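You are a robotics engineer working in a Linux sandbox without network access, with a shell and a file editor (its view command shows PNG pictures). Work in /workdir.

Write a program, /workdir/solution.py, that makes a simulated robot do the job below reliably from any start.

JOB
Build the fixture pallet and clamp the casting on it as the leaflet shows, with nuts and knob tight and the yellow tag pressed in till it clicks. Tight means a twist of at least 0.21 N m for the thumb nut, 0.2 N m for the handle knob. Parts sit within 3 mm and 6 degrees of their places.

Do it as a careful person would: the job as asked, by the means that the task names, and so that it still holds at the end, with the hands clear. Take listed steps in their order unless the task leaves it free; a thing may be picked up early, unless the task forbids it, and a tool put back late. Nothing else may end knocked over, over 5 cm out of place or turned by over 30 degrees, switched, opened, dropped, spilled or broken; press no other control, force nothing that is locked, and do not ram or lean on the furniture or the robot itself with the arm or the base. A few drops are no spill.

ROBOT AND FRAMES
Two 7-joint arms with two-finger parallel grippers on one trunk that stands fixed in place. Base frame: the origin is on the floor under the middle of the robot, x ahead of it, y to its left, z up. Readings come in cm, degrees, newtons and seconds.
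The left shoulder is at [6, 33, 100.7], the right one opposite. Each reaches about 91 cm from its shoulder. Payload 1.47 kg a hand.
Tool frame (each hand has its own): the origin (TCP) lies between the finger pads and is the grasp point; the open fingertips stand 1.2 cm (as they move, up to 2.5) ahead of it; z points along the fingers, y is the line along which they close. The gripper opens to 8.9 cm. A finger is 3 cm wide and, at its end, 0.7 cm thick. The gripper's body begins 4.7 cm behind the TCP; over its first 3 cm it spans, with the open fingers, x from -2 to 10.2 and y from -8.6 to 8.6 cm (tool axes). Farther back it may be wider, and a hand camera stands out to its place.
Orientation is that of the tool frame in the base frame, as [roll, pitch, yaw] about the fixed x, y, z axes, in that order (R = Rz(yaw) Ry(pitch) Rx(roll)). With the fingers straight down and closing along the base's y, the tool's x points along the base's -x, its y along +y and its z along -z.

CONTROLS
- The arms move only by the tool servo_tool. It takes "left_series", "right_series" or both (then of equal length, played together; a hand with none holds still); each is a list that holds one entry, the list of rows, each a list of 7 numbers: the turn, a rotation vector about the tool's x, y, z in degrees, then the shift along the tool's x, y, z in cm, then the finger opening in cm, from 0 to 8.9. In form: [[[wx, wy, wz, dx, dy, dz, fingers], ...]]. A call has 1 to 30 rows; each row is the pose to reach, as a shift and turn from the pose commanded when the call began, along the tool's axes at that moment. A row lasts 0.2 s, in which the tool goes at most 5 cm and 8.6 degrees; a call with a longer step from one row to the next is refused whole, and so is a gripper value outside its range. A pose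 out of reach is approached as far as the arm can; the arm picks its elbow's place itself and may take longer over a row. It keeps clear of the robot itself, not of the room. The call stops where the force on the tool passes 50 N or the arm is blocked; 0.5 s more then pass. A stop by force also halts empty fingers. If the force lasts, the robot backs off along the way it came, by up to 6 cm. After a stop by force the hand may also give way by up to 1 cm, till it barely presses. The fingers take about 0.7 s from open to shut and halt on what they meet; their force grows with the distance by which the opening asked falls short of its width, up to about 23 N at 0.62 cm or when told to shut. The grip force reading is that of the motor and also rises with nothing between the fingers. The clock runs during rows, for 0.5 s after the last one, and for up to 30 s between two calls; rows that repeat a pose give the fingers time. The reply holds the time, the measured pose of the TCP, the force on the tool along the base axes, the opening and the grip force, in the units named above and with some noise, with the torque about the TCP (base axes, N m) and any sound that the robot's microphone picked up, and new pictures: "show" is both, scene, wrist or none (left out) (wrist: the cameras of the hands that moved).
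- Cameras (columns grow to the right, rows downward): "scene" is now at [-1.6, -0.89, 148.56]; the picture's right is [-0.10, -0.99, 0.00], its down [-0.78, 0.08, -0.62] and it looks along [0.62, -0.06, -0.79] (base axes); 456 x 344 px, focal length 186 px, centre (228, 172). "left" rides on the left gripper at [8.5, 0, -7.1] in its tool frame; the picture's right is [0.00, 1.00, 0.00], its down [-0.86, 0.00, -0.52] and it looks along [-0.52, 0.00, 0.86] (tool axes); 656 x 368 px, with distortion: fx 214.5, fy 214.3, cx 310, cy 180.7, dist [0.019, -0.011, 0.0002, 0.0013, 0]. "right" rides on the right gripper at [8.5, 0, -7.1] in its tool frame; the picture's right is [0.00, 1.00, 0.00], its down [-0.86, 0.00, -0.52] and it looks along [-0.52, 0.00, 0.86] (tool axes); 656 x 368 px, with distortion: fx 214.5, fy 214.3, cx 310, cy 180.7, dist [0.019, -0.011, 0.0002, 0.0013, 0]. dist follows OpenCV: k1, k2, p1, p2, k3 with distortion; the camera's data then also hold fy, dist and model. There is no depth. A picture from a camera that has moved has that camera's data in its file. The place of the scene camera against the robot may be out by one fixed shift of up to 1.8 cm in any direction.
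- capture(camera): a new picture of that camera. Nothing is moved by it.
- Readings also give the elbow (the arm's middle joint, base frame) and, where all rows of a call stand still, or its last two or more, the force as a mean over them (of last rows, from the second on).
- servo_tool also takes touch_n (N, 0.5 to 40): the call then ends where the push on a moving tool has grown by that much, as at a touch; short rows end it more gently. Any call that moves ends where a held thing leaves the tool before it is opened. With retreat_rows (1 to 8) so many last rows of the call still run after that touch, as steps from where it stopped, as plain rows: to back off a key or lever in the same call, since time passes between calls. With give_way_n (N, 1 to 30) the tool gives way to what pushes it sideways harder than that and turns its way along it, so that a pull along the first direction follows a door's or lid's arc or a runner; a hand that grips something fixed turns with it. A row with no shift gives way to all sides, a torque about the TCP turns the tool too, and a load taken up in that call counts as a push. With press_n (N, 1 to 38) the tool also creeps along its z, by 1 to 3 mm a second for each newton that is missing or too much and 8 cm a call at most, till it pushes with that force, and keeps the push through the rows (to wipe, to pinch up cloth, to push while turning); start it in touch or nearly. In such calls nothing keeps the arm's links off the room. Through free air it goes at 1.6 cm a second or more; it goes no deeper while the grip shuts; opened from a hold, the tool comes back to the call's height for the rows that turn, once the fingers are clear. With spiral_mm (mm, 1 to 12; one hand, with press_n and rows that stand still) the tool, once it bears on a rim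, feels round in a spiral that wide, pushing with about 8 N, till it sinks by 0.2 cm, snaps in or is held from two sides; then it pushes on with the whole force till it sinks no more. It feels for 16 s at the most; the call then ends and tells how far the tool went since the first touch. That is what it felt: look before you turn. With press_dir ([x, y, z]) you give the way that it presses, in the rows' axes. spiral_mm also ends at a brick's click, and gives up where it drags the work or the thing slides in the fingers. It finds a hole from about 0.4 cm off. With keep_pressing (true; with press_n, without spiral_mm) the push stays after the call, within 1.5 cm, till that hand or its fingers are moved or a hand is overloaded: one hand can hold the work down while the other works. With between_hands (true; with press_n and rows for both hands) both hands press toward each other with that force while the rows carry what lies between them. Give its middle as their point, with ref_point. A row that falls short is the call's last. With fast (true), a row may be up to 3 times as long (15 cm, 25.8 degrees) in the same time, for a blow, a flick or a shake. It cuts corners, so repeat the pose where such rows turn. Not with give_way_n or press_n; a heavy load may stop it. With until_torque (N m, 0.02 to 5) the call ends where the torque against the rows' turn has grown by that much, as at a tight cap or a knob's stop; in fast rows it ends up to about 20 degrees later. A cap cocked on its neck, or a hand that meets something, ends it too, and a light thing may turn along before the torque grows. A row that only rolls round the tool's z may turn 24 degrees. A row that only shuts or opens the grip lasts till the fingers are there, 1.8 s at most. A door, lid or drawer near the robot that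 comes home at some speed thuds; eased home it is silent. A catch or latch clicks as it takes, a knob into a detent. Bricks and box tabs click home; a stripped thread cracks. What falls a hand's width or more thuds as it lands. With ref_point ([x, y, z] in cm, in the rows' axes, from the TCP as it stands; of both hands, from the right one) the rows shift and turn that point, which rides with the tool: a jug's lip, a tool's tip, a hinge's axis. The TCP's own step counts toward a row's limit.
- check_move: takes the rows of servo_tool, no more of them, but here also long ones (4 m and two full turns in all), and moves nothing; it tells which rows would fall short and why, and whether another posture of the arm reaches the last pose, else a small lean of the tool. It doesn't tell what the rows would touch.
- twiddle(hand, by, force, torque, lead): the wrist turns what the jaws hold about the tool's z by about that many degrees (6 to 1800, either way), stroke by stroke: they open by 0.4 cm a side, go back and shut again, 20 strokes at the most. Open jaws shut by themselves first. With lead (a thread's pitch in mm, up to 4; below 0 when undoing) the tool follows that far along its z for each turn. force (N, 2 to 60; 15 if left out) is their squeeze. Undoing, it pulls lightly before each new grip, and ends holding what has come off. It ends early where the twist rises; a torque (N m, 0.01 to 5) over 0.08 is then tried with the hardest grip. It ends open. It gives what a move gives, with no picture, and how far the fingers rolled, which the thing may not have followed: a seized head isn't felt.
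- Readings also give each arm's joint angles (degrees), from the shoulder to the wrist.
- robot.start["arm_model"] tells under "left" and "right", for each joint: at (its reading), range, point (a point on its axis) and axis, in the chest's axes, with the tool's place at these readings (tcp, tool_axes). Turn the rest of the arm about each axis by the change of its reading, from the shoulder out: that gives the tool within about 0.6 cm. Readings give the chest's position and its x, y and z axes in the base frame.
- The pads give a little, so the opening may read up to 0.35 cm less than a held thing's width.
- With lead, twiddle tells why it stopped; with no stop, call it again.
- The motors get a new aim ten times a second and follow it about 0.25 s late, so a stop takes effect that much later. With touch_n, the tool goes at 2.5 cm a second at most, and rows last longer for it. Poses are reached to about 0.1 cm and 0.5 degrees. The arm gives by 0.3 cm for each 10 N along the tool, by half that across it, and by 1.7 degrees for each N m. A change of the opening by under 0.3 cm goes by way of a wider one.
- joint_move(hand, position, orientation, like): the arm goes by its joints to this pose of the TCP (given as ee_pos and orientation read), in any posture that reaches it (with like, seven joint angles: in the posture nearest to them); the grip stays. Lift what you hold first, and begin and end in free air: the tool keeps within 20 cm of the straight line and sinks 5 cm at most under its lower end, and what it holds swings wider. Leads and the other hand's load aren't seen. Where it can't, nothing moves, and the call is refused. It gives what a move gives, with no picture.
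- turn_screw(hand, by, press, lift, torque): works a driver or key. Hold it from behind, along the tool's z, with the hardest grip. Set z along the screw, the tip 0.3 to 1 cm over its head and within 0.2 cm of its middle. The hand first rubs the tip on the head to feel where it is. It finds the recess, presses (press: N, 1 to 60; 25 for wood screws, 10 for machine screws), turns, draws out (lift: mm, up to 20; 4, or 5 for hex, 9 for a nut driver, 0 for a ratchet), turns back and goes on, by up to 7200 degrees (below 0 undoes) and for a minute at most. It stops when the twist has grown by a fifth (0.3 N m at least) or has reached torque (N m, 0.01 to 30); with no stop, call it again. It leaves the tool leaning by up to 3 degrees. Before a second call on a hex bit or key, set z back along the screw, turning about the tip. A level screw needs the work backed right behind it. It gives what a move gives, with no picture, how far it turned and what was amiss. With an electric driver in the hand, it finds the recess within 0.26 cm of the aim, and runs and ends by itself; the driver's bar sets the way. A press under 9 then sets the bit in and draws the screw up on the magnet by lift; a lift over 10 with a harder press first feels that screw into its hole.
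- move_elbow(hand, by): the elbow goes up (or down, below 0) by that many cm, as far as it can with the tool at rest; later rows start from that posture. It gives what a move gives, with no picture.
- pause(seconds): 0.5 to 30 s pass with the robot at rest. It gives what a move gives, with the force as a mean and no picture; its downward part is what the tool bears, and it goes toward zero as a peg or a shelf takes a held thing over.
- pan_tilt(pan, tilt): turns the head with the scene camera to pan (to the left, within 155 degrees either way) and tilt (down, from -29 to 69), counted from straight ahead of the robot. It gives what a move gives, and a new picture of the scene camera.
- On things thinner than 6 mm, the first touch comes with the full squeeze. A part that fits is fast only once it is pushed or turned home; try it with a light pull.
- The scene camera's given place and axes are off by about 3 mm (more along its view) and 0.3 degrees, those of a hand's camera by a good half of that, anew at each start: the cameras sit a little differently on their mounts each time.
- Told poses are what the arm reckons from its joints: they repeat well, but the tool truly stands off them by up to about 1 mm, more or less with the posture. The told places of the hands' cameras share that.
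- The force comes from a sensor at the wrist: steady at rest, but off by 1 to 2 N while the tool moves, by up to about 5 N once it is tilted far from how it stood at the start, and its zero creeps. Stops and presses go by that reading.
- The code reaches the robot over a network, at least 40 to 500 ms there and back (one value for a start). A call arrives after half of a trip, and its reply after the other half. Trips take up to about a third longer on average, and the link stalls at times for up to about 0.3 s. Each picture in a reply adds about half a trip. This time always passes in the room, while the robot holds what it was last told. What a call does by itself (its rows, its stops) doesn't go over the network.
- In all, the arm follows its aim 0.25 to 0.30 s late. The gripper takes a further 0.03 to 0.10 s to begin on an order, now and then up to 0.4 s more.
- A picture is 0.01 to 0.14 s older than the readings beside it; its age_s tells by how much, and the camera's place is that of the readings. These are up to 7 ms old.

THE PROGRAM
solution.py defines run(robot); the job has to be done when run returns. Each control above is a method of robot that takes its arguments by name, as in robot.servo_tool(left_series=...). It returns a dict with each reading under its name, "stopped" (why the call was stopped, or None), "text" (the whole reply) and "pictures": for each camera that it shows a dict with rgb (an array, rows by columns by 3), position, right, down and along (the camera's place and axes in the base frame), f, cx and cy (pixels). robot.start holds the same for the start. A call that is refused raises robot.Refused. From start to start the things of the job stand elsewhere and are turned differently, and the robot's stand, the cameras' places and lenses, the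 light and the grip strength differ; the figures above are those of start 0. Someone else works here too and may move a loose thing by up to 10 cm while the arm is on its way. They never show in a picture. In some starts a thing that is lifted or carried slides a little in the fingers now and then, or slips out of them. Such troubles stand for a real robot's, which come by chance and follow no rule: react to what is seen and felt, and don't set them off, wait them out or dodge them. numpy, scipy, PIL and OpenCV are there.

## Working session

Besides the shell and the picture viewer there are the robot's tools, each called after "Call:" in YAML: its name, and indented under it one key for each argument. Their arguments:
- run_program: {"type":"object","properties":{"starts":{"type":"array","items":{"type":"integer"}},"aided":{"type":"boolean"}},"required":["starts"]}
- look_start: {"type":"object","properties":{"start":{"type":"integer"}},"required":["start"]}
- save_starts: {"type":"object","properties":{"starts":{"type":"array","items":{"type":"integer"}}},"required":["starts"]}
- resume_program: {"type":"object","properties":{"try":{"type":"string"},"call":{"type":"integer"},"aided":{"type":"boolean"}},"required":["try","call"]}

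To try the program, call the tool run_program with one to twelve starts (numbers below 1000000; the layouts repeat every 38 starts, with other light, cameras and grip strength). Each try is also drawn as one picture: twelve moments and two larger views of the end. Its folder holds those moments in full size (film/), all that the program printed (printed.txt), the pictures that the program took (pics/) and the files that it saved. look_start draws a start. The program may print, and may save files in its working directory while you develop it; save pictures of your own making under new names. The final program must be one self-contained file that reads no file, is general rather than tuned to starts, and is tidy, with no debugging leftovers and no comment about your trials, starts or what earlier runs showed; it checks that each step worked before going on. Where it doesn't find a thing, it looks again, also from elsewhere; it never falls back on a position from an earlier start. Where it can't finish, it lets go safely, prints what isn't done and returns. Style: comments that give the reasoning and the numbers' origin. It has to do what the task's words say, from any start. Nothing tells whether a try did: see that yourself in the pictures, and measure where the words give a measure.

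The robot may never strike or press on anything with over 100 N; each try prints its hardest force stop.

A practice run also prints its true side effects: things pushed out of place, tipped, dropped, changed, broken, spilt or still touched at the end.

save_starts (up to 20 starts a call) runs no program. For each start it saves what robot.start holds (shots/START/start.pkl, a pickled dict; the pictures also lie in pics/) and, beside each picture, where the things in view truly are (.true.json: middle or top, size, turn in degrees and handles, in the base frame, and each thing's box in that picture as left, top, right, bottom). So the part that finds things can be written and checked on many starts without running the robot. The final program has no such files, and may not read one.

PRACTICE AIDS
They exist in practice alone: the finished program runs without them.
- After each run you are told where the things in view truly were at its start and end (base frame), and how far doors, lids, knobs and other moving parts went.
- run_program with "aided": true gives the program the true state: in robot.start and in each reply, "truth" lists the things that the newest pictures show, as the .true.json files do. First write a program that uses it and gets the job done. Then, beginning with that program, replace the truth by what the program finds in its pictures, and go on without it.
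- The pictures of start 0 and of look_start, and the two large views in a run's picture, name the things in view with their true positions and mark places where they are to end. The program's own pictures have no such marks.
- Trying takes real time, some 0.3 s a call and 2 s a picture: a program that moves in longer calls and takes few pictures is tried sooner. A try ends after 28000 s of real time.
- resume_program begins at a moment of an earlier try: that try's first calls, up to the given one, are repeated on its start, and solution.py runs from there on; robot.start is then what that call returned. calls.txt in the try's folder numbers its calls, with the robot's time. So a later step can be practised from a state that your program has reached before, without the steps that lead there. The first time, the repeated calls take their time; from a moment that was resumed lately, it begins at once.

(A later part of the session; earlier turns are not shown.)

```bash
cd /workdir; wc -l src/*; ls dev; ls runs; cat dev/build.py; cat dev/footer.py
```

```text
   114 src/1_base.py
   128 src/2_shapes.py
   258 src/3_vision.py
    84 src/4_world.py
   408 src/5_find.py
   222 src/6_arm.py
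   317 src/7_plan.py
   684 src/8_job.py
  2215 total
base0.py
base1.py
build.py
c.sh
cal14.pkl
cam.py
core.py
drop.py
exp.py
footer.py
j.py
lib.py
m1.py
m2.py
m3.py
m4.py
mos.py
n.sh
pk.py
q.py
rep.py
s.py
t1.py
t10.py
t11.py
t12.py
t13.py
t14.py
t15.py
t16.py
t17.py
t18.py
t19.py
t2.py
t20.py
t21.py
t22.py
t23.py
t24.py
t25.py
t26.py
t27.py
t28.py
t29.py
t3.py
t30.py
t31.py
t32.py
t33.py
t4.py
t5.py
t6.py
t7.py
t8.py
t9.py
v.py
x1.py
x2.py
x3.py
x4.py
002_start1
004_start0
005_start14
006_start14
007_start14
008_start0
008_start23
008_start32
008_start5
009_start14
010_start14
011_start1
011_start11
011_start12
011_start21
011_start22
011_start24
011_start3
011_start33
011_start4
011_start6
011_start8
011_start9
012_start12
012_start23
012_start4
012_start8
013_start12
013_start23
013_start4
013_start8
014_start12
014_start23
014_start4
014_start8
015_start10
015_start13
015_start14
015_start15
015_start16
015_start17
015_start18
015_start19
015_start2
015_start20
015_start25
015_start7
016_start26
016_start27
016_start28
016_start29
016_start30
016_start31
016_start34
016_start35
016_start36
016_start37
017_start26
018_start0
018_start21
018_start36
018_start4
019_start1
019_start13
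019_start19
019_start9
020_start6
020_start9
"""build.py final | build.py [steps=0,1,2] [mishaps=3] [state=runs/x/state05.pkl] [extra=file.py]"""
import sys, glob, base64, zlib, pickle
src=''.join(open(f).read() for f in sorted(glob.glob('/workdir/src/[0-9]*.py')))
if sys.argv[1:]==['final']:
    src=''.join(l for l in src.splitlines(True) if not l.rstrip().endswith('# dev'))
else:
    c=dict(a.split('=') for a in sys.argv[1:]); C={}
    if 'steps' in c:
        C['steps']=[i for p in c['steps'].split(',') for i in range(int(p.split('-')[0]),int(p.split('-')[-1])+1)]
    for k in ('mishaps','limit'):
        if k in c: C[k]=int(c[k])
    if 'drops' in c: C['drops']=[i for p in c['drops'].split(',') for i in range(int(p.split('-')[0]),int(p.split('-')[-1])+1)]
    if 'state' in c:
        b=open(c['state'],'rb').read(); C['state']=base64.b64encode(zlib.compress(b)).decode(); print('resume at call',pickle.loads(b)['n'])
    src+=f'\nCONFIG = {C!r}\n'+open('/workdir/dev/footer.py').read()
    if 'extra' in c: src+=open(c['extra']).read()
compile(src,'s','exec'); open('/workdir/solution.py','w').write(src); print(len(src.splitlines()),'lines')


# ================================================================ development only
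import base64, os, pickle, time, traceback, zlib
np.set_printoptions(precision=2, suppress=True, linewidth=200)
DEV = dict(n=0, t=0.0, snaps=[], sheet=0, mishaps=0, job=None, real=time.time(), cpu=time.process_time())
SHAPES = {s.name: s for s in RESTS}
Thing.__repr__ = lambda t: f'<{t.shape.name} ' + ('?' if t.pose is None else f'{t.place} z{t.pose[:3, 2]} yaw {bearing(t.pose[:3, 0]):.0f} m{t.merit:.2f}' + ' lean' * t.leaning + ' placed' * t.placed) + '>'
World.__repr__ = lambda w: '\n    '.join([f'rack {None if w.rack is None else (w.rack[:3, 3], bearing(w.rack[:3, 0]))} leaflet {w.leaflet[:3, 3]}'] + [repr(t) for t in w.things])
Plan.__repr__ = lambda p: f'{p.thing} {p.side} cost {p.cost:.1f} ' + (f'final {p.final} lean {angle(p.grasp[:3, 2], -Z):.0f}->{angle((p.goal @ inverse(p.hold))[:3, 2], -Z):.0f} w {p.width} hold {p.hold[:3, 3]} goal {p.goal[:3, 3]}' if np.isfinite(p.cost) else '')


class Spy:
    def __init__(self, robot):
        self.robot, self.start, self.Refused = robot, robot.start, robot.Refused

    def __getattr__(self, name):
        def call(**k):
            if time.time() - DEV['real'] > CONFIG.get('limit', 4200):
                raise SystemError('real time limit')
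            short = {a: (f'{len(b[0])}rows last {np.round(b[0][-1], 2).tolist()}' if a.endswith('series') else b) for a, b in k.items() if b != 'none'}
            try:
                r = getattr(self.robot, name)(**k)
            except Exception as e:
                note('REFUSED', name, short, e)
                raise
            DEV['n'] += 1
            DEV['t'] = r.get('time_s', DEV['t'])
            sides = [s for s in SIDES if s + '_series' in k or k.get('hand') == s]
            text = ' | '.join(l for l in r['text'].splitlines() if not l.startswith(('left_', 'right_', 'time_s', 'chest', 'head')) and 'joints allow' not in l)
            DEV['truth'] = r.get('truth') or DEV.get('truth')
            for s in sides:
                arm = DEV['job'].arms[s]
                if arm.held and r.get('truth'):
                    at = pose(np.array(r[s + '_ee_pos']) - arm.error, Rotation.from_euler('xyz', r[s + '_orientation'], degrees=True).as_matrix())
                    text = true_of(arm.held.shape, at @ arm.hold, at[:3, :3]) + ' ' + text
            with open('calls.log', 'a') as f:
                f.write(f"{DEV['n']} t={DEV['t']} real={time.time() - DEV['real']:.0f} {name} {short} " + ' '.join(
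                    f"p={r[s + '_ee_pos']} o={r[s + '_orientation']} F={r[s + '_force']} T={r[s + '_torque']} gap={r[s + '_finger_gap']} j={r[s + '_joint angles']}" for s in sides) + f' {text}\n')
            return r
        return call


def true_of(shape, T, axes=np.eye(3)):
    mine = [t for t in DEV.get('truth') or [] if shape.name in t['name']]
    t = min(mine, key=lambda t: np.linalg.norm(t['centre'] - T[:3, 3]), default=None)
    if t is None or np.linalg.norm(t['centre'] - T[:3, 3]) > 6:
        return ''
    return f"TRUE{(t['centre'] - T[:3, 3]) @ axes} tilt {t['tilt']}/{angle(T[:3, 2], Z):.0f}" + ('' if shape.round else f" yaw {wrap(t['yaw'] - bearing(T[:3, 0]), 36 if shape is CASTING else 180):.0f}")


def note(*a):
    with open('notes.txt', 'a') as f:
        f.write(f"[{DEV['n']} {DEV['t']:.0f}s cpu{time.process_time() - DEV['cpu']:.0f}] " + ' '.join(f'{x:.2f}' if isinstance(x, float) else str(x) for x in a) + '\n')
    if a[0] == 'MISHAP':
        DEV['mishaps'] += 1
        if DEV['mishaps'] >= CONFIG.get('mishaps', 99):
            raise SystemError('too many mishaps')


def snap(text, shape, T, view, prior=None, size=200):
    k = DEV['sheet'] * 40 + len(DEV['snaps'])
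    note(f'  snap{k}', shape.name, text, true_of(shape, T))
    pickle.dump(dict(k=k, text=text, shape=shape.name, T=T, prior=prior, told=view.told, mount=view.mount, free=cv2.imencode('.png', view.open)[1], call=DEV['n']), open('snaps.pkl', 'ab'))
    u, v, d = view.project(T[None, :3, 3])
    half = (shape.radius * 1.3 + .8) * view.K[0, 0] / d[0]
    s = size / 2 / half
    A = np.array([[s, 0, size / 2 - s * u[0]], [0, s, size / 2 - s * v[0]]])
    im = (255 * (cv2.warpAffine(view.rgb[:, :, ::-1], A, (size, size), flags=cv2.INTER_CUBIC) / 255.) ** .8).astype(np.uint8)
    TT, E = shape.facing(T[None], view.eye)
    E = shape.outlines[E]
    u, v, _ = view.project(E[..., :3], TT)
    for a, b, w in zip(u[0], v[0], np.abs(E[..., 3:]).sum(-1)[0]):
        if w:
            cv2.circle(im, (int((a * s + A[0, 2]) * 16), int((b * s + A[1, 2]) * 16)), 12, (255, 0, 255), -1, cv2.LINE_AA, 4)
    for c, w in (((0, 0, 0), 3), ((0, 255, 255), 1)):
        cv2.putText(im, f"{k} c{DEV['n']} {' '.join(text.split()[:2])}", (2, 12), 0, .42, c, w)
    DEV['snaps'].append(im)
    ims = DEV['snaps'] + [0 * im] * (-len(DEV['snaps']) % 8)
    cv2.imwrite(f"snaps{DEV['sheet']}.jpg", np.vstack([np.hstack(ims[i:i + 8]) for i in range(0, len(ims), 8)]), [cv2.IMWRITE_JPEG_QUALITY, 92])
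    if len(DEV['snaps']) == 40:
        DEV['snaps'], DEV['sheet'] = [], DEV['sheet'] + 1


def checkpoint(job, step):
    w = job.world
    state = dict(n=DEV['n'], step=STEPS.index(step), pallet=w.pallet, rack=w.rack, leaflet=w.leaflet,
                 things=[{k: v for k, v in vars(t).items() if k not in ('shape', 'views')} for t in w.things],
                 arms={s: (a.mount, a.error, a.aim, a.opening) for s, a in job.arms.items()})
    pickle.dump(state, open(f"state{state['step']:02d}.pkl", 'wb'))
    note(f"=== step {state['step']} {step.shape.name} real {time.time() - DEV['real']:.0f}")


def restore(job, state):
    job.world = w = World(state['pallet'])
    w.rack, w.leaflet, DEV['n'] = state['rack'], state['leaflet'], state['n']
    for t, d in zip(w.things, state['things']):
        vars(t).update(d)
    for s, a in job.arms.items():
        a.mount, a.error, a.aim, a.opening = state['arms'][s]
        a.read(a.reply)


def begin(job, left):
    DEV['job'] = job
    if 'steps' in CONFIG:
        left[:] = [STEPS[i] for i in CONFIG['steps']]
    if 'state' in CONFIG:
        state = pickle.loads(zlib.decompress(base64.b64decode(CONFIG['state'])))
        left[:] = [s for s in left if STEPS.index(s) >= state['step']]
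        job.survey = lambda: restore(job, state)


_run = run


def run(robot):
    try:
        _run(Spy(robot))
    except Exception:
        note('CRASH', traceback.format_exc())
        print(traceback.format_exc()[-100:])
    note('END real', time.time() - DEV['real'])
    print(f"sim {DEV['t']:.0f} real {time.time() - DEV['real']:.0f} cpu {time.process_time() - DEV['cpu']:.0f} calls {DEV['n']}")
```

```bash
cd /workdir; cat src/5_find.py
```

```text
# ---------------------------------------------------------------- the table and what lies on it

# The studs in the pallet's frame: x, y and the height of the tip over the plate.
CENTRE_STUD, HANDLE_STUD = np.array([0, 0, 8.45]), np.array([-15.2, 0, 2.75])
CLAMP_STUDS = np.array([[9.5, 7.55, 11.55], [-9.5, -7.55, 11.55]])
DOWELS = np.array([[-15.2, 3.2, 0.9], [-15.2, -3.2, 0.9]])
TONGUE = -0.3           # the top of the pallet's tongue against the plate
CELL = 0.2              # of the height map

UPRIGHT, LYING, ON_SIDE, INVERTED = np.eye(3), turn(Y * 90), turn(X * 90), turn(X * 180)
PROPPED = turn(Y * 61)      # a nut or the tag on the rims of both its head and its stem
ON_BEVEL = turn(Y * 131)    # the knob on the bevel of its head
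# How each part can rest: its axes, and the turn about the vertical after which it looks the same (0: any turn).
RESTS = {
    POST: [(UPRIGHT, 0), (LYING, 360), (INVERTED, 0)],
    TAG: [(UPRIGHT, 0), (INVERTED, 0), (LYING, 360), (PROPPED, 360)],
    DATUM: [(UPRIGHT, 0), (LYING, 360)],
    PILLAR: [(UPRIGHT, 0), (LYING, 180)],
    SPIGOT: [(UPRIGHT, 0), (INVERTED, 0)],
    NUT: [(UPRIGHT, 0), (LYING, 360), (INVERTED, 0), (PROPPED, 360)],
    BLOCK: [(UPRIGHT, 180), (ON_SIDE, 180)],
    KNOB: [(UPRIGHT, 0), (INVERTED, 0), (LYING, 360), (ON_BEVEL, 360)],
    SLEEVE: [(UPRIGHT, 0), (LYING, 180)],
    CASTING: [(UPRIGHT, 36)],
    FINGER: [(UPRIGHT, 360), (ON_SIDE, 360)],
    WASHER: [(UPRIGHT, 0)],
}
# The rests in which the longer parts may come to lie across something.
FLATTEST = {shape: RESTS[shape][1:2] for shape in (POST, DATUM, PILLAR, SLEEVE)} \
    | {shape: RESTS[shape][:1] for shape in (SPIGOT, BLOCK, CASTING, FINGER)}
# The merit that a part usually exceeds when it is fitted in the right attitude.
SURE = {POST: 0.5, TAG: 0.55, DATUM: 0.5, PILLAR: 0.7, SPIGOT: 0.65, NUT: 0.58, BLOCK: 0.6, KNOB: 0.42, SLEEVE: 0.55,
        CASTING: 0.65, FINGER: 0.62, WASHER: 0.7}
INVENTORY = [POST] * 4 + [NUT] * 3 + [SLEEVE, FINGER, WASHER] * 2 + [TAG, DATUM, PILLAR, SPIGOT, BLOCK, KNOB, CASTING]


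class Thing:
    def __init__(self, shape, T=None, merit=0.0):
        self.shape, self.pose, self.merit = shape, T, merit
        self.leaning = self.perched = False     # on an edge; part of the way down its bush or stud
        self.moved = self.placed = False
        self.checked = 0    # 1 after a close look; 2 if that was doubted, but it was then found in the same place again

    @property
    def place(self):
        return self.pose[:3, 3]


class World:
    """What is known of the table: the pallet, the rack, the leaflet and the parts."""

    def __init__(self, pallet):
        self.pallet, self.rack, self.leaflet = pallet, None, None
        self.things = [Thing(shape) for shape in INVENTORY]
        self.blanks = []        # (shape, place) where a closer look showed no such part
        self.first_views, self.first_places = [], {}

    def on_pallet(self, point):
        return apply(self.pallet, [point])[0]

    def others(self, thing=None):
        return [other for other in self.things if other.pose is not None and other is not thing]

    def loose(self, shape=None):
        return [thing for thing in self.things if not thing.placed and shape in (None, thing.shape)]

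    def on_rack(self, places):
        return apply(self.rack, np.pad(places, ((0, 0), (0, 1))))

    def on_table(self, points, margin=0):
        """The table runs from 24.5 before the pallet's middle and 60 to either side; the leaflet closes it off."""
        x, y, _ = np.moveaxis(apply(inverse(self.pallet), points), -1, 0)
        inside = (x > margin - 24.5) & (x < 32) & (abs(y) < 60 - margin)
        if self.leaflet is not None:
            q = apply(inverse(self.leaflet), points)
            inside &= (q[..., 2] > margin) | (abs(q[..., 1]) > 23.5 + margin)
        return inside

    def floor(self, points, shape=None):
        """The height of the table, rack, pallet or casting that a part of that shape would rest on at points."""
        x, y, _ = np.moveaxis(apply(inverse(self.pallet), points), -1, 0)
        height = np.where((abs(x) < 12.5) & (abs(y) < 8.75), PLATE,
                          np.where((abs(x + 15) < 2.7) & (abs(y) < 4.6), PLATE + TONGUE, TABLE))
        if self.rack is not None:
            q = apply(inverse(self.rack), points)
            height = np.where((abs(q[..., 0]) < 15.5) & (abs(q[..., 1]) < 13.5), TABLE + 1.6, height)
        casting = self.things[-1]
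        if casting.pose is not None and shape is not CASTING:
            inside = np.linalg.norm(points[..., :2] - casting.place[:2], axis=-1) < 9.1
            height = np.where(inside, casting.place[2] - 1.2, height)
        return height

    def gap(self, shape, poses, ground=None):
        """How far the part hangs over what is under it (below 0: sinks in). Stems and washers may be in the rack.

        ground is a height map, for a part that may also lean on others.
        """
        inner = apply(poses, shape.surface * (0.9, 0.9, 1))     # a hair's overlap with an edge bears nothing
        gap = (apply(poses, shape.surface)[..., 2] - (ground.top(inner, 0) if ground else self.floor(inner, shape))).min(-1)
        if self.rack is not None:
            local = apply(inverse(self.rack), poses[:, :3, 3])[:, None, :2]
            upright = poses[:, 2, 2] > 0.97
            if shape in (POST, TAG, DATUM):
                gap += (shape.solids[0][1] - shape.low) * (upright & (np.linalg.norm(local - RACK_HOLES, axis=2).min(1) < 0.6))
            if shape is WASHER:     # the pins have a collar 0.8 high
                gap -= 0.8 * (np.linalg.norm(local - RACK_PINS, axis=2).min(1) < 0.6)
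        return gap

    def settled(self, shape, poses, ground=None):
        return pose(poses[:, :3, 3] - np.outer(self.gap(shape, poses, ground), Z), poses[:, :3, :3])

    def find_rack(self, views):
        places = grid(span(-25, 25, 2), span(-55, 55, 2), [TABLE + 0.8 - PLATE])
        poses = self.pallet @ pose(places)
        start = poses[match(RACK, poses, views, 3, 4)[1].argmax()]
        start, _ = fit(RACK, start, views, (2, 2, 0, 0, 0, 5))
        self.rack, score = fit(RACK, start, views, (0.4, 0.4, 0, 0, 0, 1.5))
        if score < 0.25:
            self.rack = None
        return self.rack is not None

    def find_leaflet(self, views, scene):
        """It stands behind the pallet, leaning back by 30 degrees; the head sees all of it, the hands its foot."""
        sheet = spin(Y, -60) @ pose((15.9, 0, 0))
        starts = grid(span(12, 34, 1), span(-36, 36, 1.5), span(-20, 20, 4))
        poses = self.pallet @ pose(np.c_[starts[:, :2], np.full(len(starts), TABLE - PLATE)],
                                   turn(np.outer(starts[:, 2], Z))) @ sheet
        best = poses[np.argsort(-merit(LEAFLET, poses, [scene], 1.5, 2))[:200]]
        start = best[merit(LEAFLET, best, views + [scene], 3, 2).argmax()]
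        self.leaflet, score = fit(LEAFLET, start, views + [scene], (1, 1.2, 0, 0, 0, 3), rounds=9)
        return score

    def studs(self):
        return apply(self.pallet, np.vstack([CENTRE_STUD, HANDLE_STUD, CLAMP_STUDS, DOWELS]))

    def heights(self, without=(), also=()):
        """A map of the top of everything; cell (i, j) lies at x = i CELL, y = j CELL - 100."""
        top = np.full((int(130 / CELL), int(200 / CELL)), TABLE, np.float32)

        def cover(points, height):
            outline = cv2.convexHull(np.round((points[:, 1::-1] + (100, 0)) / CELL).astype(np.int32))
            x, y, w, h = cv2.boundingRect(outline)
            patch = top[max(y, 0):y + h, max(x, 0):x + w]
            mask = np.zeros(patch.shape, np.uint8)
            if mask.size:
                cv2.fillConvexPoly(mask, outline - np.int32([max(x, 0), max(y, 0)]), 1)
                patch[mask > 0] = np.maximum(patch[mask > 0], height)

        cover(apply(self.pallet, grid((-12.5, 12.5), (-8.75, 8.75), [0])), PLATE)
        cover(apply(self.pallet, grid((-17.7, 0), (-4.6, 4.6), [0])), PLATE + TONGUE)
        cover(apply(self.pallet, grid((0, 14.3), (-5.5, 5.5), [0])), TABLE + 1.8)      # the base under it
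        for sign in (1, -1):        # what stands on the neighbouring tables
            cover(apply(self.pallet, grid((-25, 50), (70 * sign, 80 * sign), [0])), TABLE + 22)
        for x, y, z in self.studs():
            cover(circle(0.4, 0, 8, x, y), z)
        if self.rack is not None:
            cover(apply(self.rack, grid((-15.5, 15.5), (-13.5, 13.5), [0])), TABLE + 1.6)
            for x, y in RACK_PINS:
                cover(apply(self.rack, circle(0.4, 0, 8, x, y)), TABLE + (2.9 if x < 0 else 5.0))
        if self.leaflet is not None:
            for up in span(-15.5, 15.5, 1.0):       # in strips, with 0.5 to spare and the stand behind
                strip = apply(self.leaflet, grid([up], (-21.5, 21.5), [0.5]))
                cover(np.vstack([strip, strip + 12 * unit(self.leaflet[:3, 0] * (1, 1, 0))]), strip[0, 2] + 0.9)
        for thing in self.things + list(also):
            if thing.pose is None or thing in without:
                continue
            if thing.shape is CASTING:
                for a in range(0, 360, 6):
                    for inner, height in ((9.0, 1.7), (8.0, -0.4)):     # the wall thickens towards the floor
                        cover(apply(thing.pose @ spin(Z, a), grid((inner, 10.1), (-0.6, 0.6), [0])), thing.place[2] + height)
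                for x, y, _ in LUGS:
                    cover(apply(thing.pose, circle(0.65, 1.7, 8, x, y)), thing.place[2] + 1.7)
                cover(apply(thing.pose, circle(9.1, 0, 40)), thing.place[2] - 1.2)
                cover(apply(thing.pose, circle(4.75, 0, 24)), thing.place[2] - 0.8)
                continue
            for size, low, high in thing.shape.solids + ([(0.87, 1, 2.7)] if thing.shape.ball else []):
                points = apply(thing.pose, grid((-size[0], size[0]), (-size[1], size[1]), (low, high)) if np.ndim(size)
                               else np.vstack([circle(size, low, 16), circle(size, high, 16)]))
                cover(points, points[:, 2].max())
        return top

    def hide(self, views, others):
        """Marks in the views what the tall ones among the other parts cover."""
        bodies = [apply(thing.pose, thing.shape.surface[::3]) for thing in others if thing.shape is not CASTING]
        bodies = [points for points in bodies if points[:, 2].max() > TABLE + 4]
        for view in views:
            view.hide(bodies)

    def screened(self, place, eye):
        """Whether the plate is in the line of sight."""
        return place[2] < PLATE and self.floor(place + (eye - place) * (PLATE - place[2]) / (eye[2] - place[2]), CASTING) == PLATE

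    def possible(self, shape, poses, others):
        """Which poses lie on the table and clear of the studs, of the other parts and of the rack's and pallet's sides."""
        points = apply(poses, shape.inside[::2])
        clear = self.on_table(poses[:, None, :3, 3]) & (points[..., 2] > self.floor(points, shape) - 0.1)
        for other in others:
            if np.linalg.norm(poses[:, :3, 3] - other.place, axis=1).min() < shape.radius + other.shape.radius + 1:
                local = apply(inverse(other.pose), points)
                clear &= ~other.shape.holds(local, 0.15)
                if other.shape is CASTING:      # something may have fallen into it, but not into its wall
                    clear &= (abs(np.hypot(local[..., 0], local[..., 1]) - 9.6) > 1.3) | (local[..., 2] < -3)
        pins = self.studs()[:4, :2]
        if self.rack is not None and shape not in (WASHER, SLEEVE):
            pins = np.vstack([pins, self.on_rack(RACK_PINS)[:, :2]])
        apart_by = np.linalg.norm(poses[:, None, :2, 3] - pins, axis=2).min(1)
        return clear.all(1) & ((apart_by > 0.9) | (poses[:, 2, 3] > PLATE + 3))

    def refine(self, shape, start, views, slack=0.4, ground=None):
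        """Fits a part near start: resting as it is there or, given the ground, in any attitude that touches that."""
        views = nearest([view for view in views if not self.screened(start[:3, 3], view.eye)], start[:3, 3])
        if not views:
            return start, -1.0
        swing = np.degrees(slack / shape.radius) * 1.2
        if ground:      # so much freedom gains 0.05 by chance
            return fit(shape, start, views, (slack, slack, slack, swing, swing, 0 if shape.round else swing), start[:3, :3],
                       rounds=9, cost=lambda T: 0.05 + 0.4 * np.maximum(abs(self.gap(shape, T, ground)) - 0.15, 0))
        still = shape.round and abs(start[2, 2]) > 0.99
        for _ in range(2):      # once more if it turns out to stand on something else
            T, score = fit(shape, start, views, (slack, slack, 0, 0, 0, 0 if still else swing))
            start = self.settled(shape, T[None])[0]
            if abs(start[2, 3] - T[2, 3]) < 0.1:
                return T, score
        return T, score - 0.1

    def polish(self, shape, start, views, ground=None):
        """Like refine, from five starts: an edge is easily taken for its shadow's or for the next one of the part."""
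        starts = pose(np.vstack([np.zeros(3), circle(0.6, 0, 4) @ turn(Z * bearing(start[:3, 0] + start[:3, 2])).T])) @ start
        return max((self.refine(shape, T, views, 0.25, ground) for T in starts), key=lambda result: result[1])

    def sure(self, thing):
        """Whether a thing fits well, and is not a small one so near an edge that it may be leaning on it."""
        edge = np.ptp(self.floor(apply(thing.pose, thing.shape.surface * 1.35))) > 0.5
        return thing.merit > SURE[thing.shape] and not (edge and thing.shape in (NUT, TAG, FINGER))

    def lean(self, thing, views, ground):
        """Tries whether a part that fits poorly at rest fits better leaning, as against the rack's edge."""
        shape = thing.shape
        views = nearest(views, thing.place)
        poses = pose(thing.place + RANDOM.normal(0, 0.5, (2500, 3)), Rotation.random(2500, RANDOM).as_matrix())
        poses = self.settled(shape, poses, ground)
        poses = poses[np.argsort(-merit(shape, poses, views, 1.5, 2))]
        starts = [thing.pose] + list(poses[:3])
        T, score = max((self.refine(shape, start, views, 0.3, ground) for start in starts), key=lambda r: r[1])
        score -= self.doubt(shape, T)
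        if score > thing.merit + 0.1 * (abs(T[2, :3] if shape is FINGER else T[2, 2]).max() > 0.95):     # hardly a lean
            thing.pose, thing.merit, thing.leaning = T, score, True

    def caught(self, views):
        """The casting, if it has come down on the studs or with its hole over the spigot: no map of heights tells how."""
        middle = self.on_pallet((0, 0, 8))
        views = nearest(views, middle) or views
        poses = pose(middle + RANDOM.normal(0, 2.5, (60000, 3)), turn(RANDOM.normal(0, 15, (60000, 3)) * (1, 1, 0)))
        T, score = fit(CASTING, poses[merit(CASTING, poses, views, 3, 4).argmax()], views, (1, 1, 1, 5, 5, 5), rounds=12)
        return Thing(CASTING, T, score - 0.1)

    def remember(self, views):
        """Keeps the first survey, and where the parts stood of those kinds that were all seen clearly."""
        self.first_views = views
        self.first_places = {shape: np.array([thing.place for thing in self.loose(shape)]) for shape in RESTS
                             if all(thing.merit > 0.8 * SURE[shape] for thing in self.loose(shape))}

    def doubt(self, shape, T):
        """What speaks against a part at T: an earlier look in vain, or that the same edges showed before it can have come."""
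        doubt = 0.15 * sum(s is shape and np.linalg.norm(p - T[:3, 3]) < 3 for s, p in self.blanks)
        if shape in self.first_places and np.linalg.norm(self.first_places[shape] - T[:3, 3], axis=1).min() > shape.radius + 1:
            doubt += 0.7 * max(merit(shape, T[None], nearest(self.first_views, T[:3, 3]))[0], 0)
        return doubt

    def search(self, shape, views, others, near=None, radius=14, rests=None, count=3, ground=None):
        """Candidates for a part, best first, from a sweep over the ways it can rest at every free place.

        Given the ground, it is a sweep over the ways it can lie askew across an edge or another part.
        """
        step = 1.0 if shape is BLOCK or ground and shape in (SPIGOT, CASTING) else 0.6
        places = apply(self.pallet, grid(span(-25, 32, step), span(-60, 60, step), [TABLE - PLATE]))
        places = places[self.on_table(places) & (near is None or np.linalg.norm(places[:, :2] - near[:2], axis=1) < radius)]
        places[:, 2] = self.floor(places, shape)
        if ground:
            places = places[ground.top(places, round(shape.radius)) > places[:, 2] + 0.4]
        found = []
        for axes, period in rests or RESTS[shape]:
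            middles = places - Z * (shape.surface @ axes.T)[:, 2].min()
            if self.rack is not None and axes is UPRIGHT and shape in (WASHER, SLEEVE, POST, TAG, DATUM):
                fixtures = self.on_rack(RACK_PINS if shape in (WASHER, SLEEVE) else RACK_HOLES)
                middles = np.vstack([middles, self.settled(shape, pose(fixtures))[:, :3, 3]])
            yaws = np.arange(0, period, min(20, 50 / shape.radius)) if period and shape is not CASTING else [0]
            # Where every turn has to be tried, only the likelier places can be afforded.
            middles = middles[promising(shape, middles, views, 2000 if len(yaws) > 1 else None)]
            poses = np.concatenate([slumped(shape, middles, yaw, axes, ground) if ground else pose(middles, turn(Z * yaw) @ axes)
                                    for yaw in yaws])
            poses = poses[self.possible(shape, poses, others)] if len(poses) else poses
            if not len(poses):
                continue
            poses = poses[np.argsort(-merit(shape, poses, views, 3, 4))[:1500]]
            poses = poses[np.argsort(-merit(shape, poses, views, 1.5, 2))]
            for _ in range(count):
                if len(poses):
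                    thing = Thing(shape, *self.refine(shape, poses[0], views, ground=ground))
                    if (period == 360 or shape in (NUT, TAG, KNOB)) and thing.merit > 0.2:
                        # The sweep is too coarse to tell the ends apart.
                        other = Thing(shape, *self.refine(shape, end_for_end(shape, thing.pose), views, ground=ground))
                        thing = max(thing, other, key=lambda t: t.merit)
                    if 0.25 < thing.merit < SURE[shape] + 0.1:
                        thing = max(thing, Thing(shape, *self.polish(shape, thing.pose, views, ground)), key=lambda t: t.merit)
                    thing.leaning = bool(ground)
                    thing.merit -= 0.15 * (shape is POST and axes is INVERTED)      # a fall hardly ever ends so
                    if self.possible(shape, thing.pose[None], others)[0]:
                        found.append(thing)
                    poses = poses[np.linalg.norm(poses[:, :2, 3] - poses[0, :2, 3], axis=1) > 1.5]
        for thing in found:
            thing.merit -= self.doubt(shape, thing.pose) if thing.merit > 0.1 else 0
        return sorted(found, key=lambda thing: -thing.merit)

    def identify(self, wanted, views, near=None, radius=14):
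        """Gives poses to the wanted things, as far as the views show them.

        Parts that are easily told go first, since each takes its place from the rest. Standing posts hide much,
        so they come early; lying ones are hard to see and come late.
        """
        for thing in wanted:
            thing.pose, thing.merit, thing.checked, thing.perched = None, 0.0, 0, False
        order = [CASTING], [BLOCK], [SPIGOT], [PILLAR], [SLEEVE], [WASHER], [DATUM], [POST], [FINGER], [NUT, TAG], [POST], [KNOB]
        for i, kinds in enumerate(order):
            early = kinds in order[i + 1:]
            group = [thing for thing in wanted if thing.shape in kinds and thing.pose is None]
            if not group:
                continue
            others = self.others()
            shapes = [shape for shape in kinds if any(thing.shape is shape for thing in group)]
            self.hide(views, [] if CASTING in kinds else others)      # it is too big to be hidden
            found = []
            for stage in ['upright'] + ([] if early else ['fallen', 'leaning', 'askew']):
                ground = Obstacles(self.heights()) if stage in ('leaning', 'askew') else None
                for shape in shapes:
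                    rests = {'upright': RESTS[shape][:1], 'fallen': RESTS[shape][1:], 'askew': FLATTEST.get(shape)}.get(stage)
                    if rests:
                        found += self.search(shape, views, others, near, radius, rests, len(group) + 2, ground)
                if stage == 'askew' and CASTING in kinds:
                    found.append(self.caught(views))
                for thing in apart(found)[:len(group) + 1] if stage == 'leaning' else []:
                    if thing.shape.radius < 3 and thing.merit > -0.1 and not self.sure(thing):
                        for twin in [Thing(shape, thing.pose, -1.0) for shape in shapes if shape is not thing.shape] + [thing]:
                            self.lean(twin, views, ground)
                            found.append(twin)
                best = apart(found, [thing.shape for thing in group])
                if sum(self.sure(t) or stage == 'leaning' and t.merit > 0.85 * SURE[t.shape] for t in best) == len(group):
                    break
            for thing in group:
                mine = next((t for t in best if t.shape is thing.shape and t.merit > (0.9 if early else 0.45) * SURE[t.shape]), None)
                if mine:
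                    best.remove(mine)
                    thing.pose, thing.merit, thing.leaning = mine.pose, mine.merit, mine.leaning


def apart(candidates, shapes=None):
    """The best candidates that don't overlap; with shapes, one for each entry at the most."""
    kept, shapes = [], shapes and list(shapes)
    for thing in sorted(candidates, key=lambda t: -t.merit / SURE[t.shape]):
        inside = apply(thing.pose, np.vstack([thing.shape.inside, [0, 0, 0]]))
        if (shapes is None or thing.shape in shapes) and \
                not any(k.shape.holds(apply(inverse(k.pose), inside), 0.2).mean() > 0.2 for k in kept):
            kept.append(thing)
            if shapes is not None:
                shapes.remove(thing.shape)
    return kept


def slumped(shape, middles, yaw, axes, ground):
    """Poses over the middles, each tilted as brings the part lowest. Those that stay level are left out."""
    tilted = turn(Z * yaw) @ turn(np.vstack([np.zeros(3)] + [circle(a, 0, 8) for a in (8, 16, 25, 35)])) @ axes
    under = shape.surface[(shape.surface @ axes.T)[:, 2] < -0.25]
    offsets = (under[::len(under) // 50 + 1] @ np.swapaxes(tilted, 1, 2)).astype(np.float32)
    heights = np.array([(ground.top(middles[:, None].astype(np.float32) + o, 0) - o[:, 2]).max(1) for o in offsets])
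    best = heights.argmin(0)
    return pose(np.c_[middles[:, :2], heights.min(0)], tilted[best])[best > 0]


def end_for_end(shape, T):
    """The same part with its ends swapped; if it is lying, its main body stays where it is."""
    if shape.round and abs(T[2, 2]) > 0.99:
        return T @ spin(X, 180)
    middle = pose(Z * np.mean(shape.solids[0][1:]))
    body = T @ middle
    if shape in FLATTEST:
        return body @ spin(X if shape.round else Z, 180) @ inverse(middle)
    return pose(body[:3, 3], turn(Z * 180) @ body[:3, :3]) @ inverse(middle)


def nearest(views, place, count=4):
    return sorted((v for v in views if v.sees(place)[0]), key=lambda v: np.linalg.norm(v.eye - place))[:count]


def promising(shape, middles, views, count):
    """Indices of the middles that are worth a closer look: of the part's colour, with edges round about."""
    sums = np.zeros((3, len(middles)))
    for view in views:
        shown = np.flatnonzero(view.sees(middles))
        if len(shown):
            u, v, _ = view.project(middles[shown])
            sums[:, shown] += sample(view.around(shape.colour), u[None], v[None])[0].T
    colour, busy = sums[:2] / (sums[2] + 0.01)
    if count is None and shape.colour in ('light', 'steel'):       # they have the table's colour
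        return np.flatnonzero(sums[2] > 0.5)
    order = np.argsort(-busy * colour)[:count]
    return order[colour[order] > 0.2]
```

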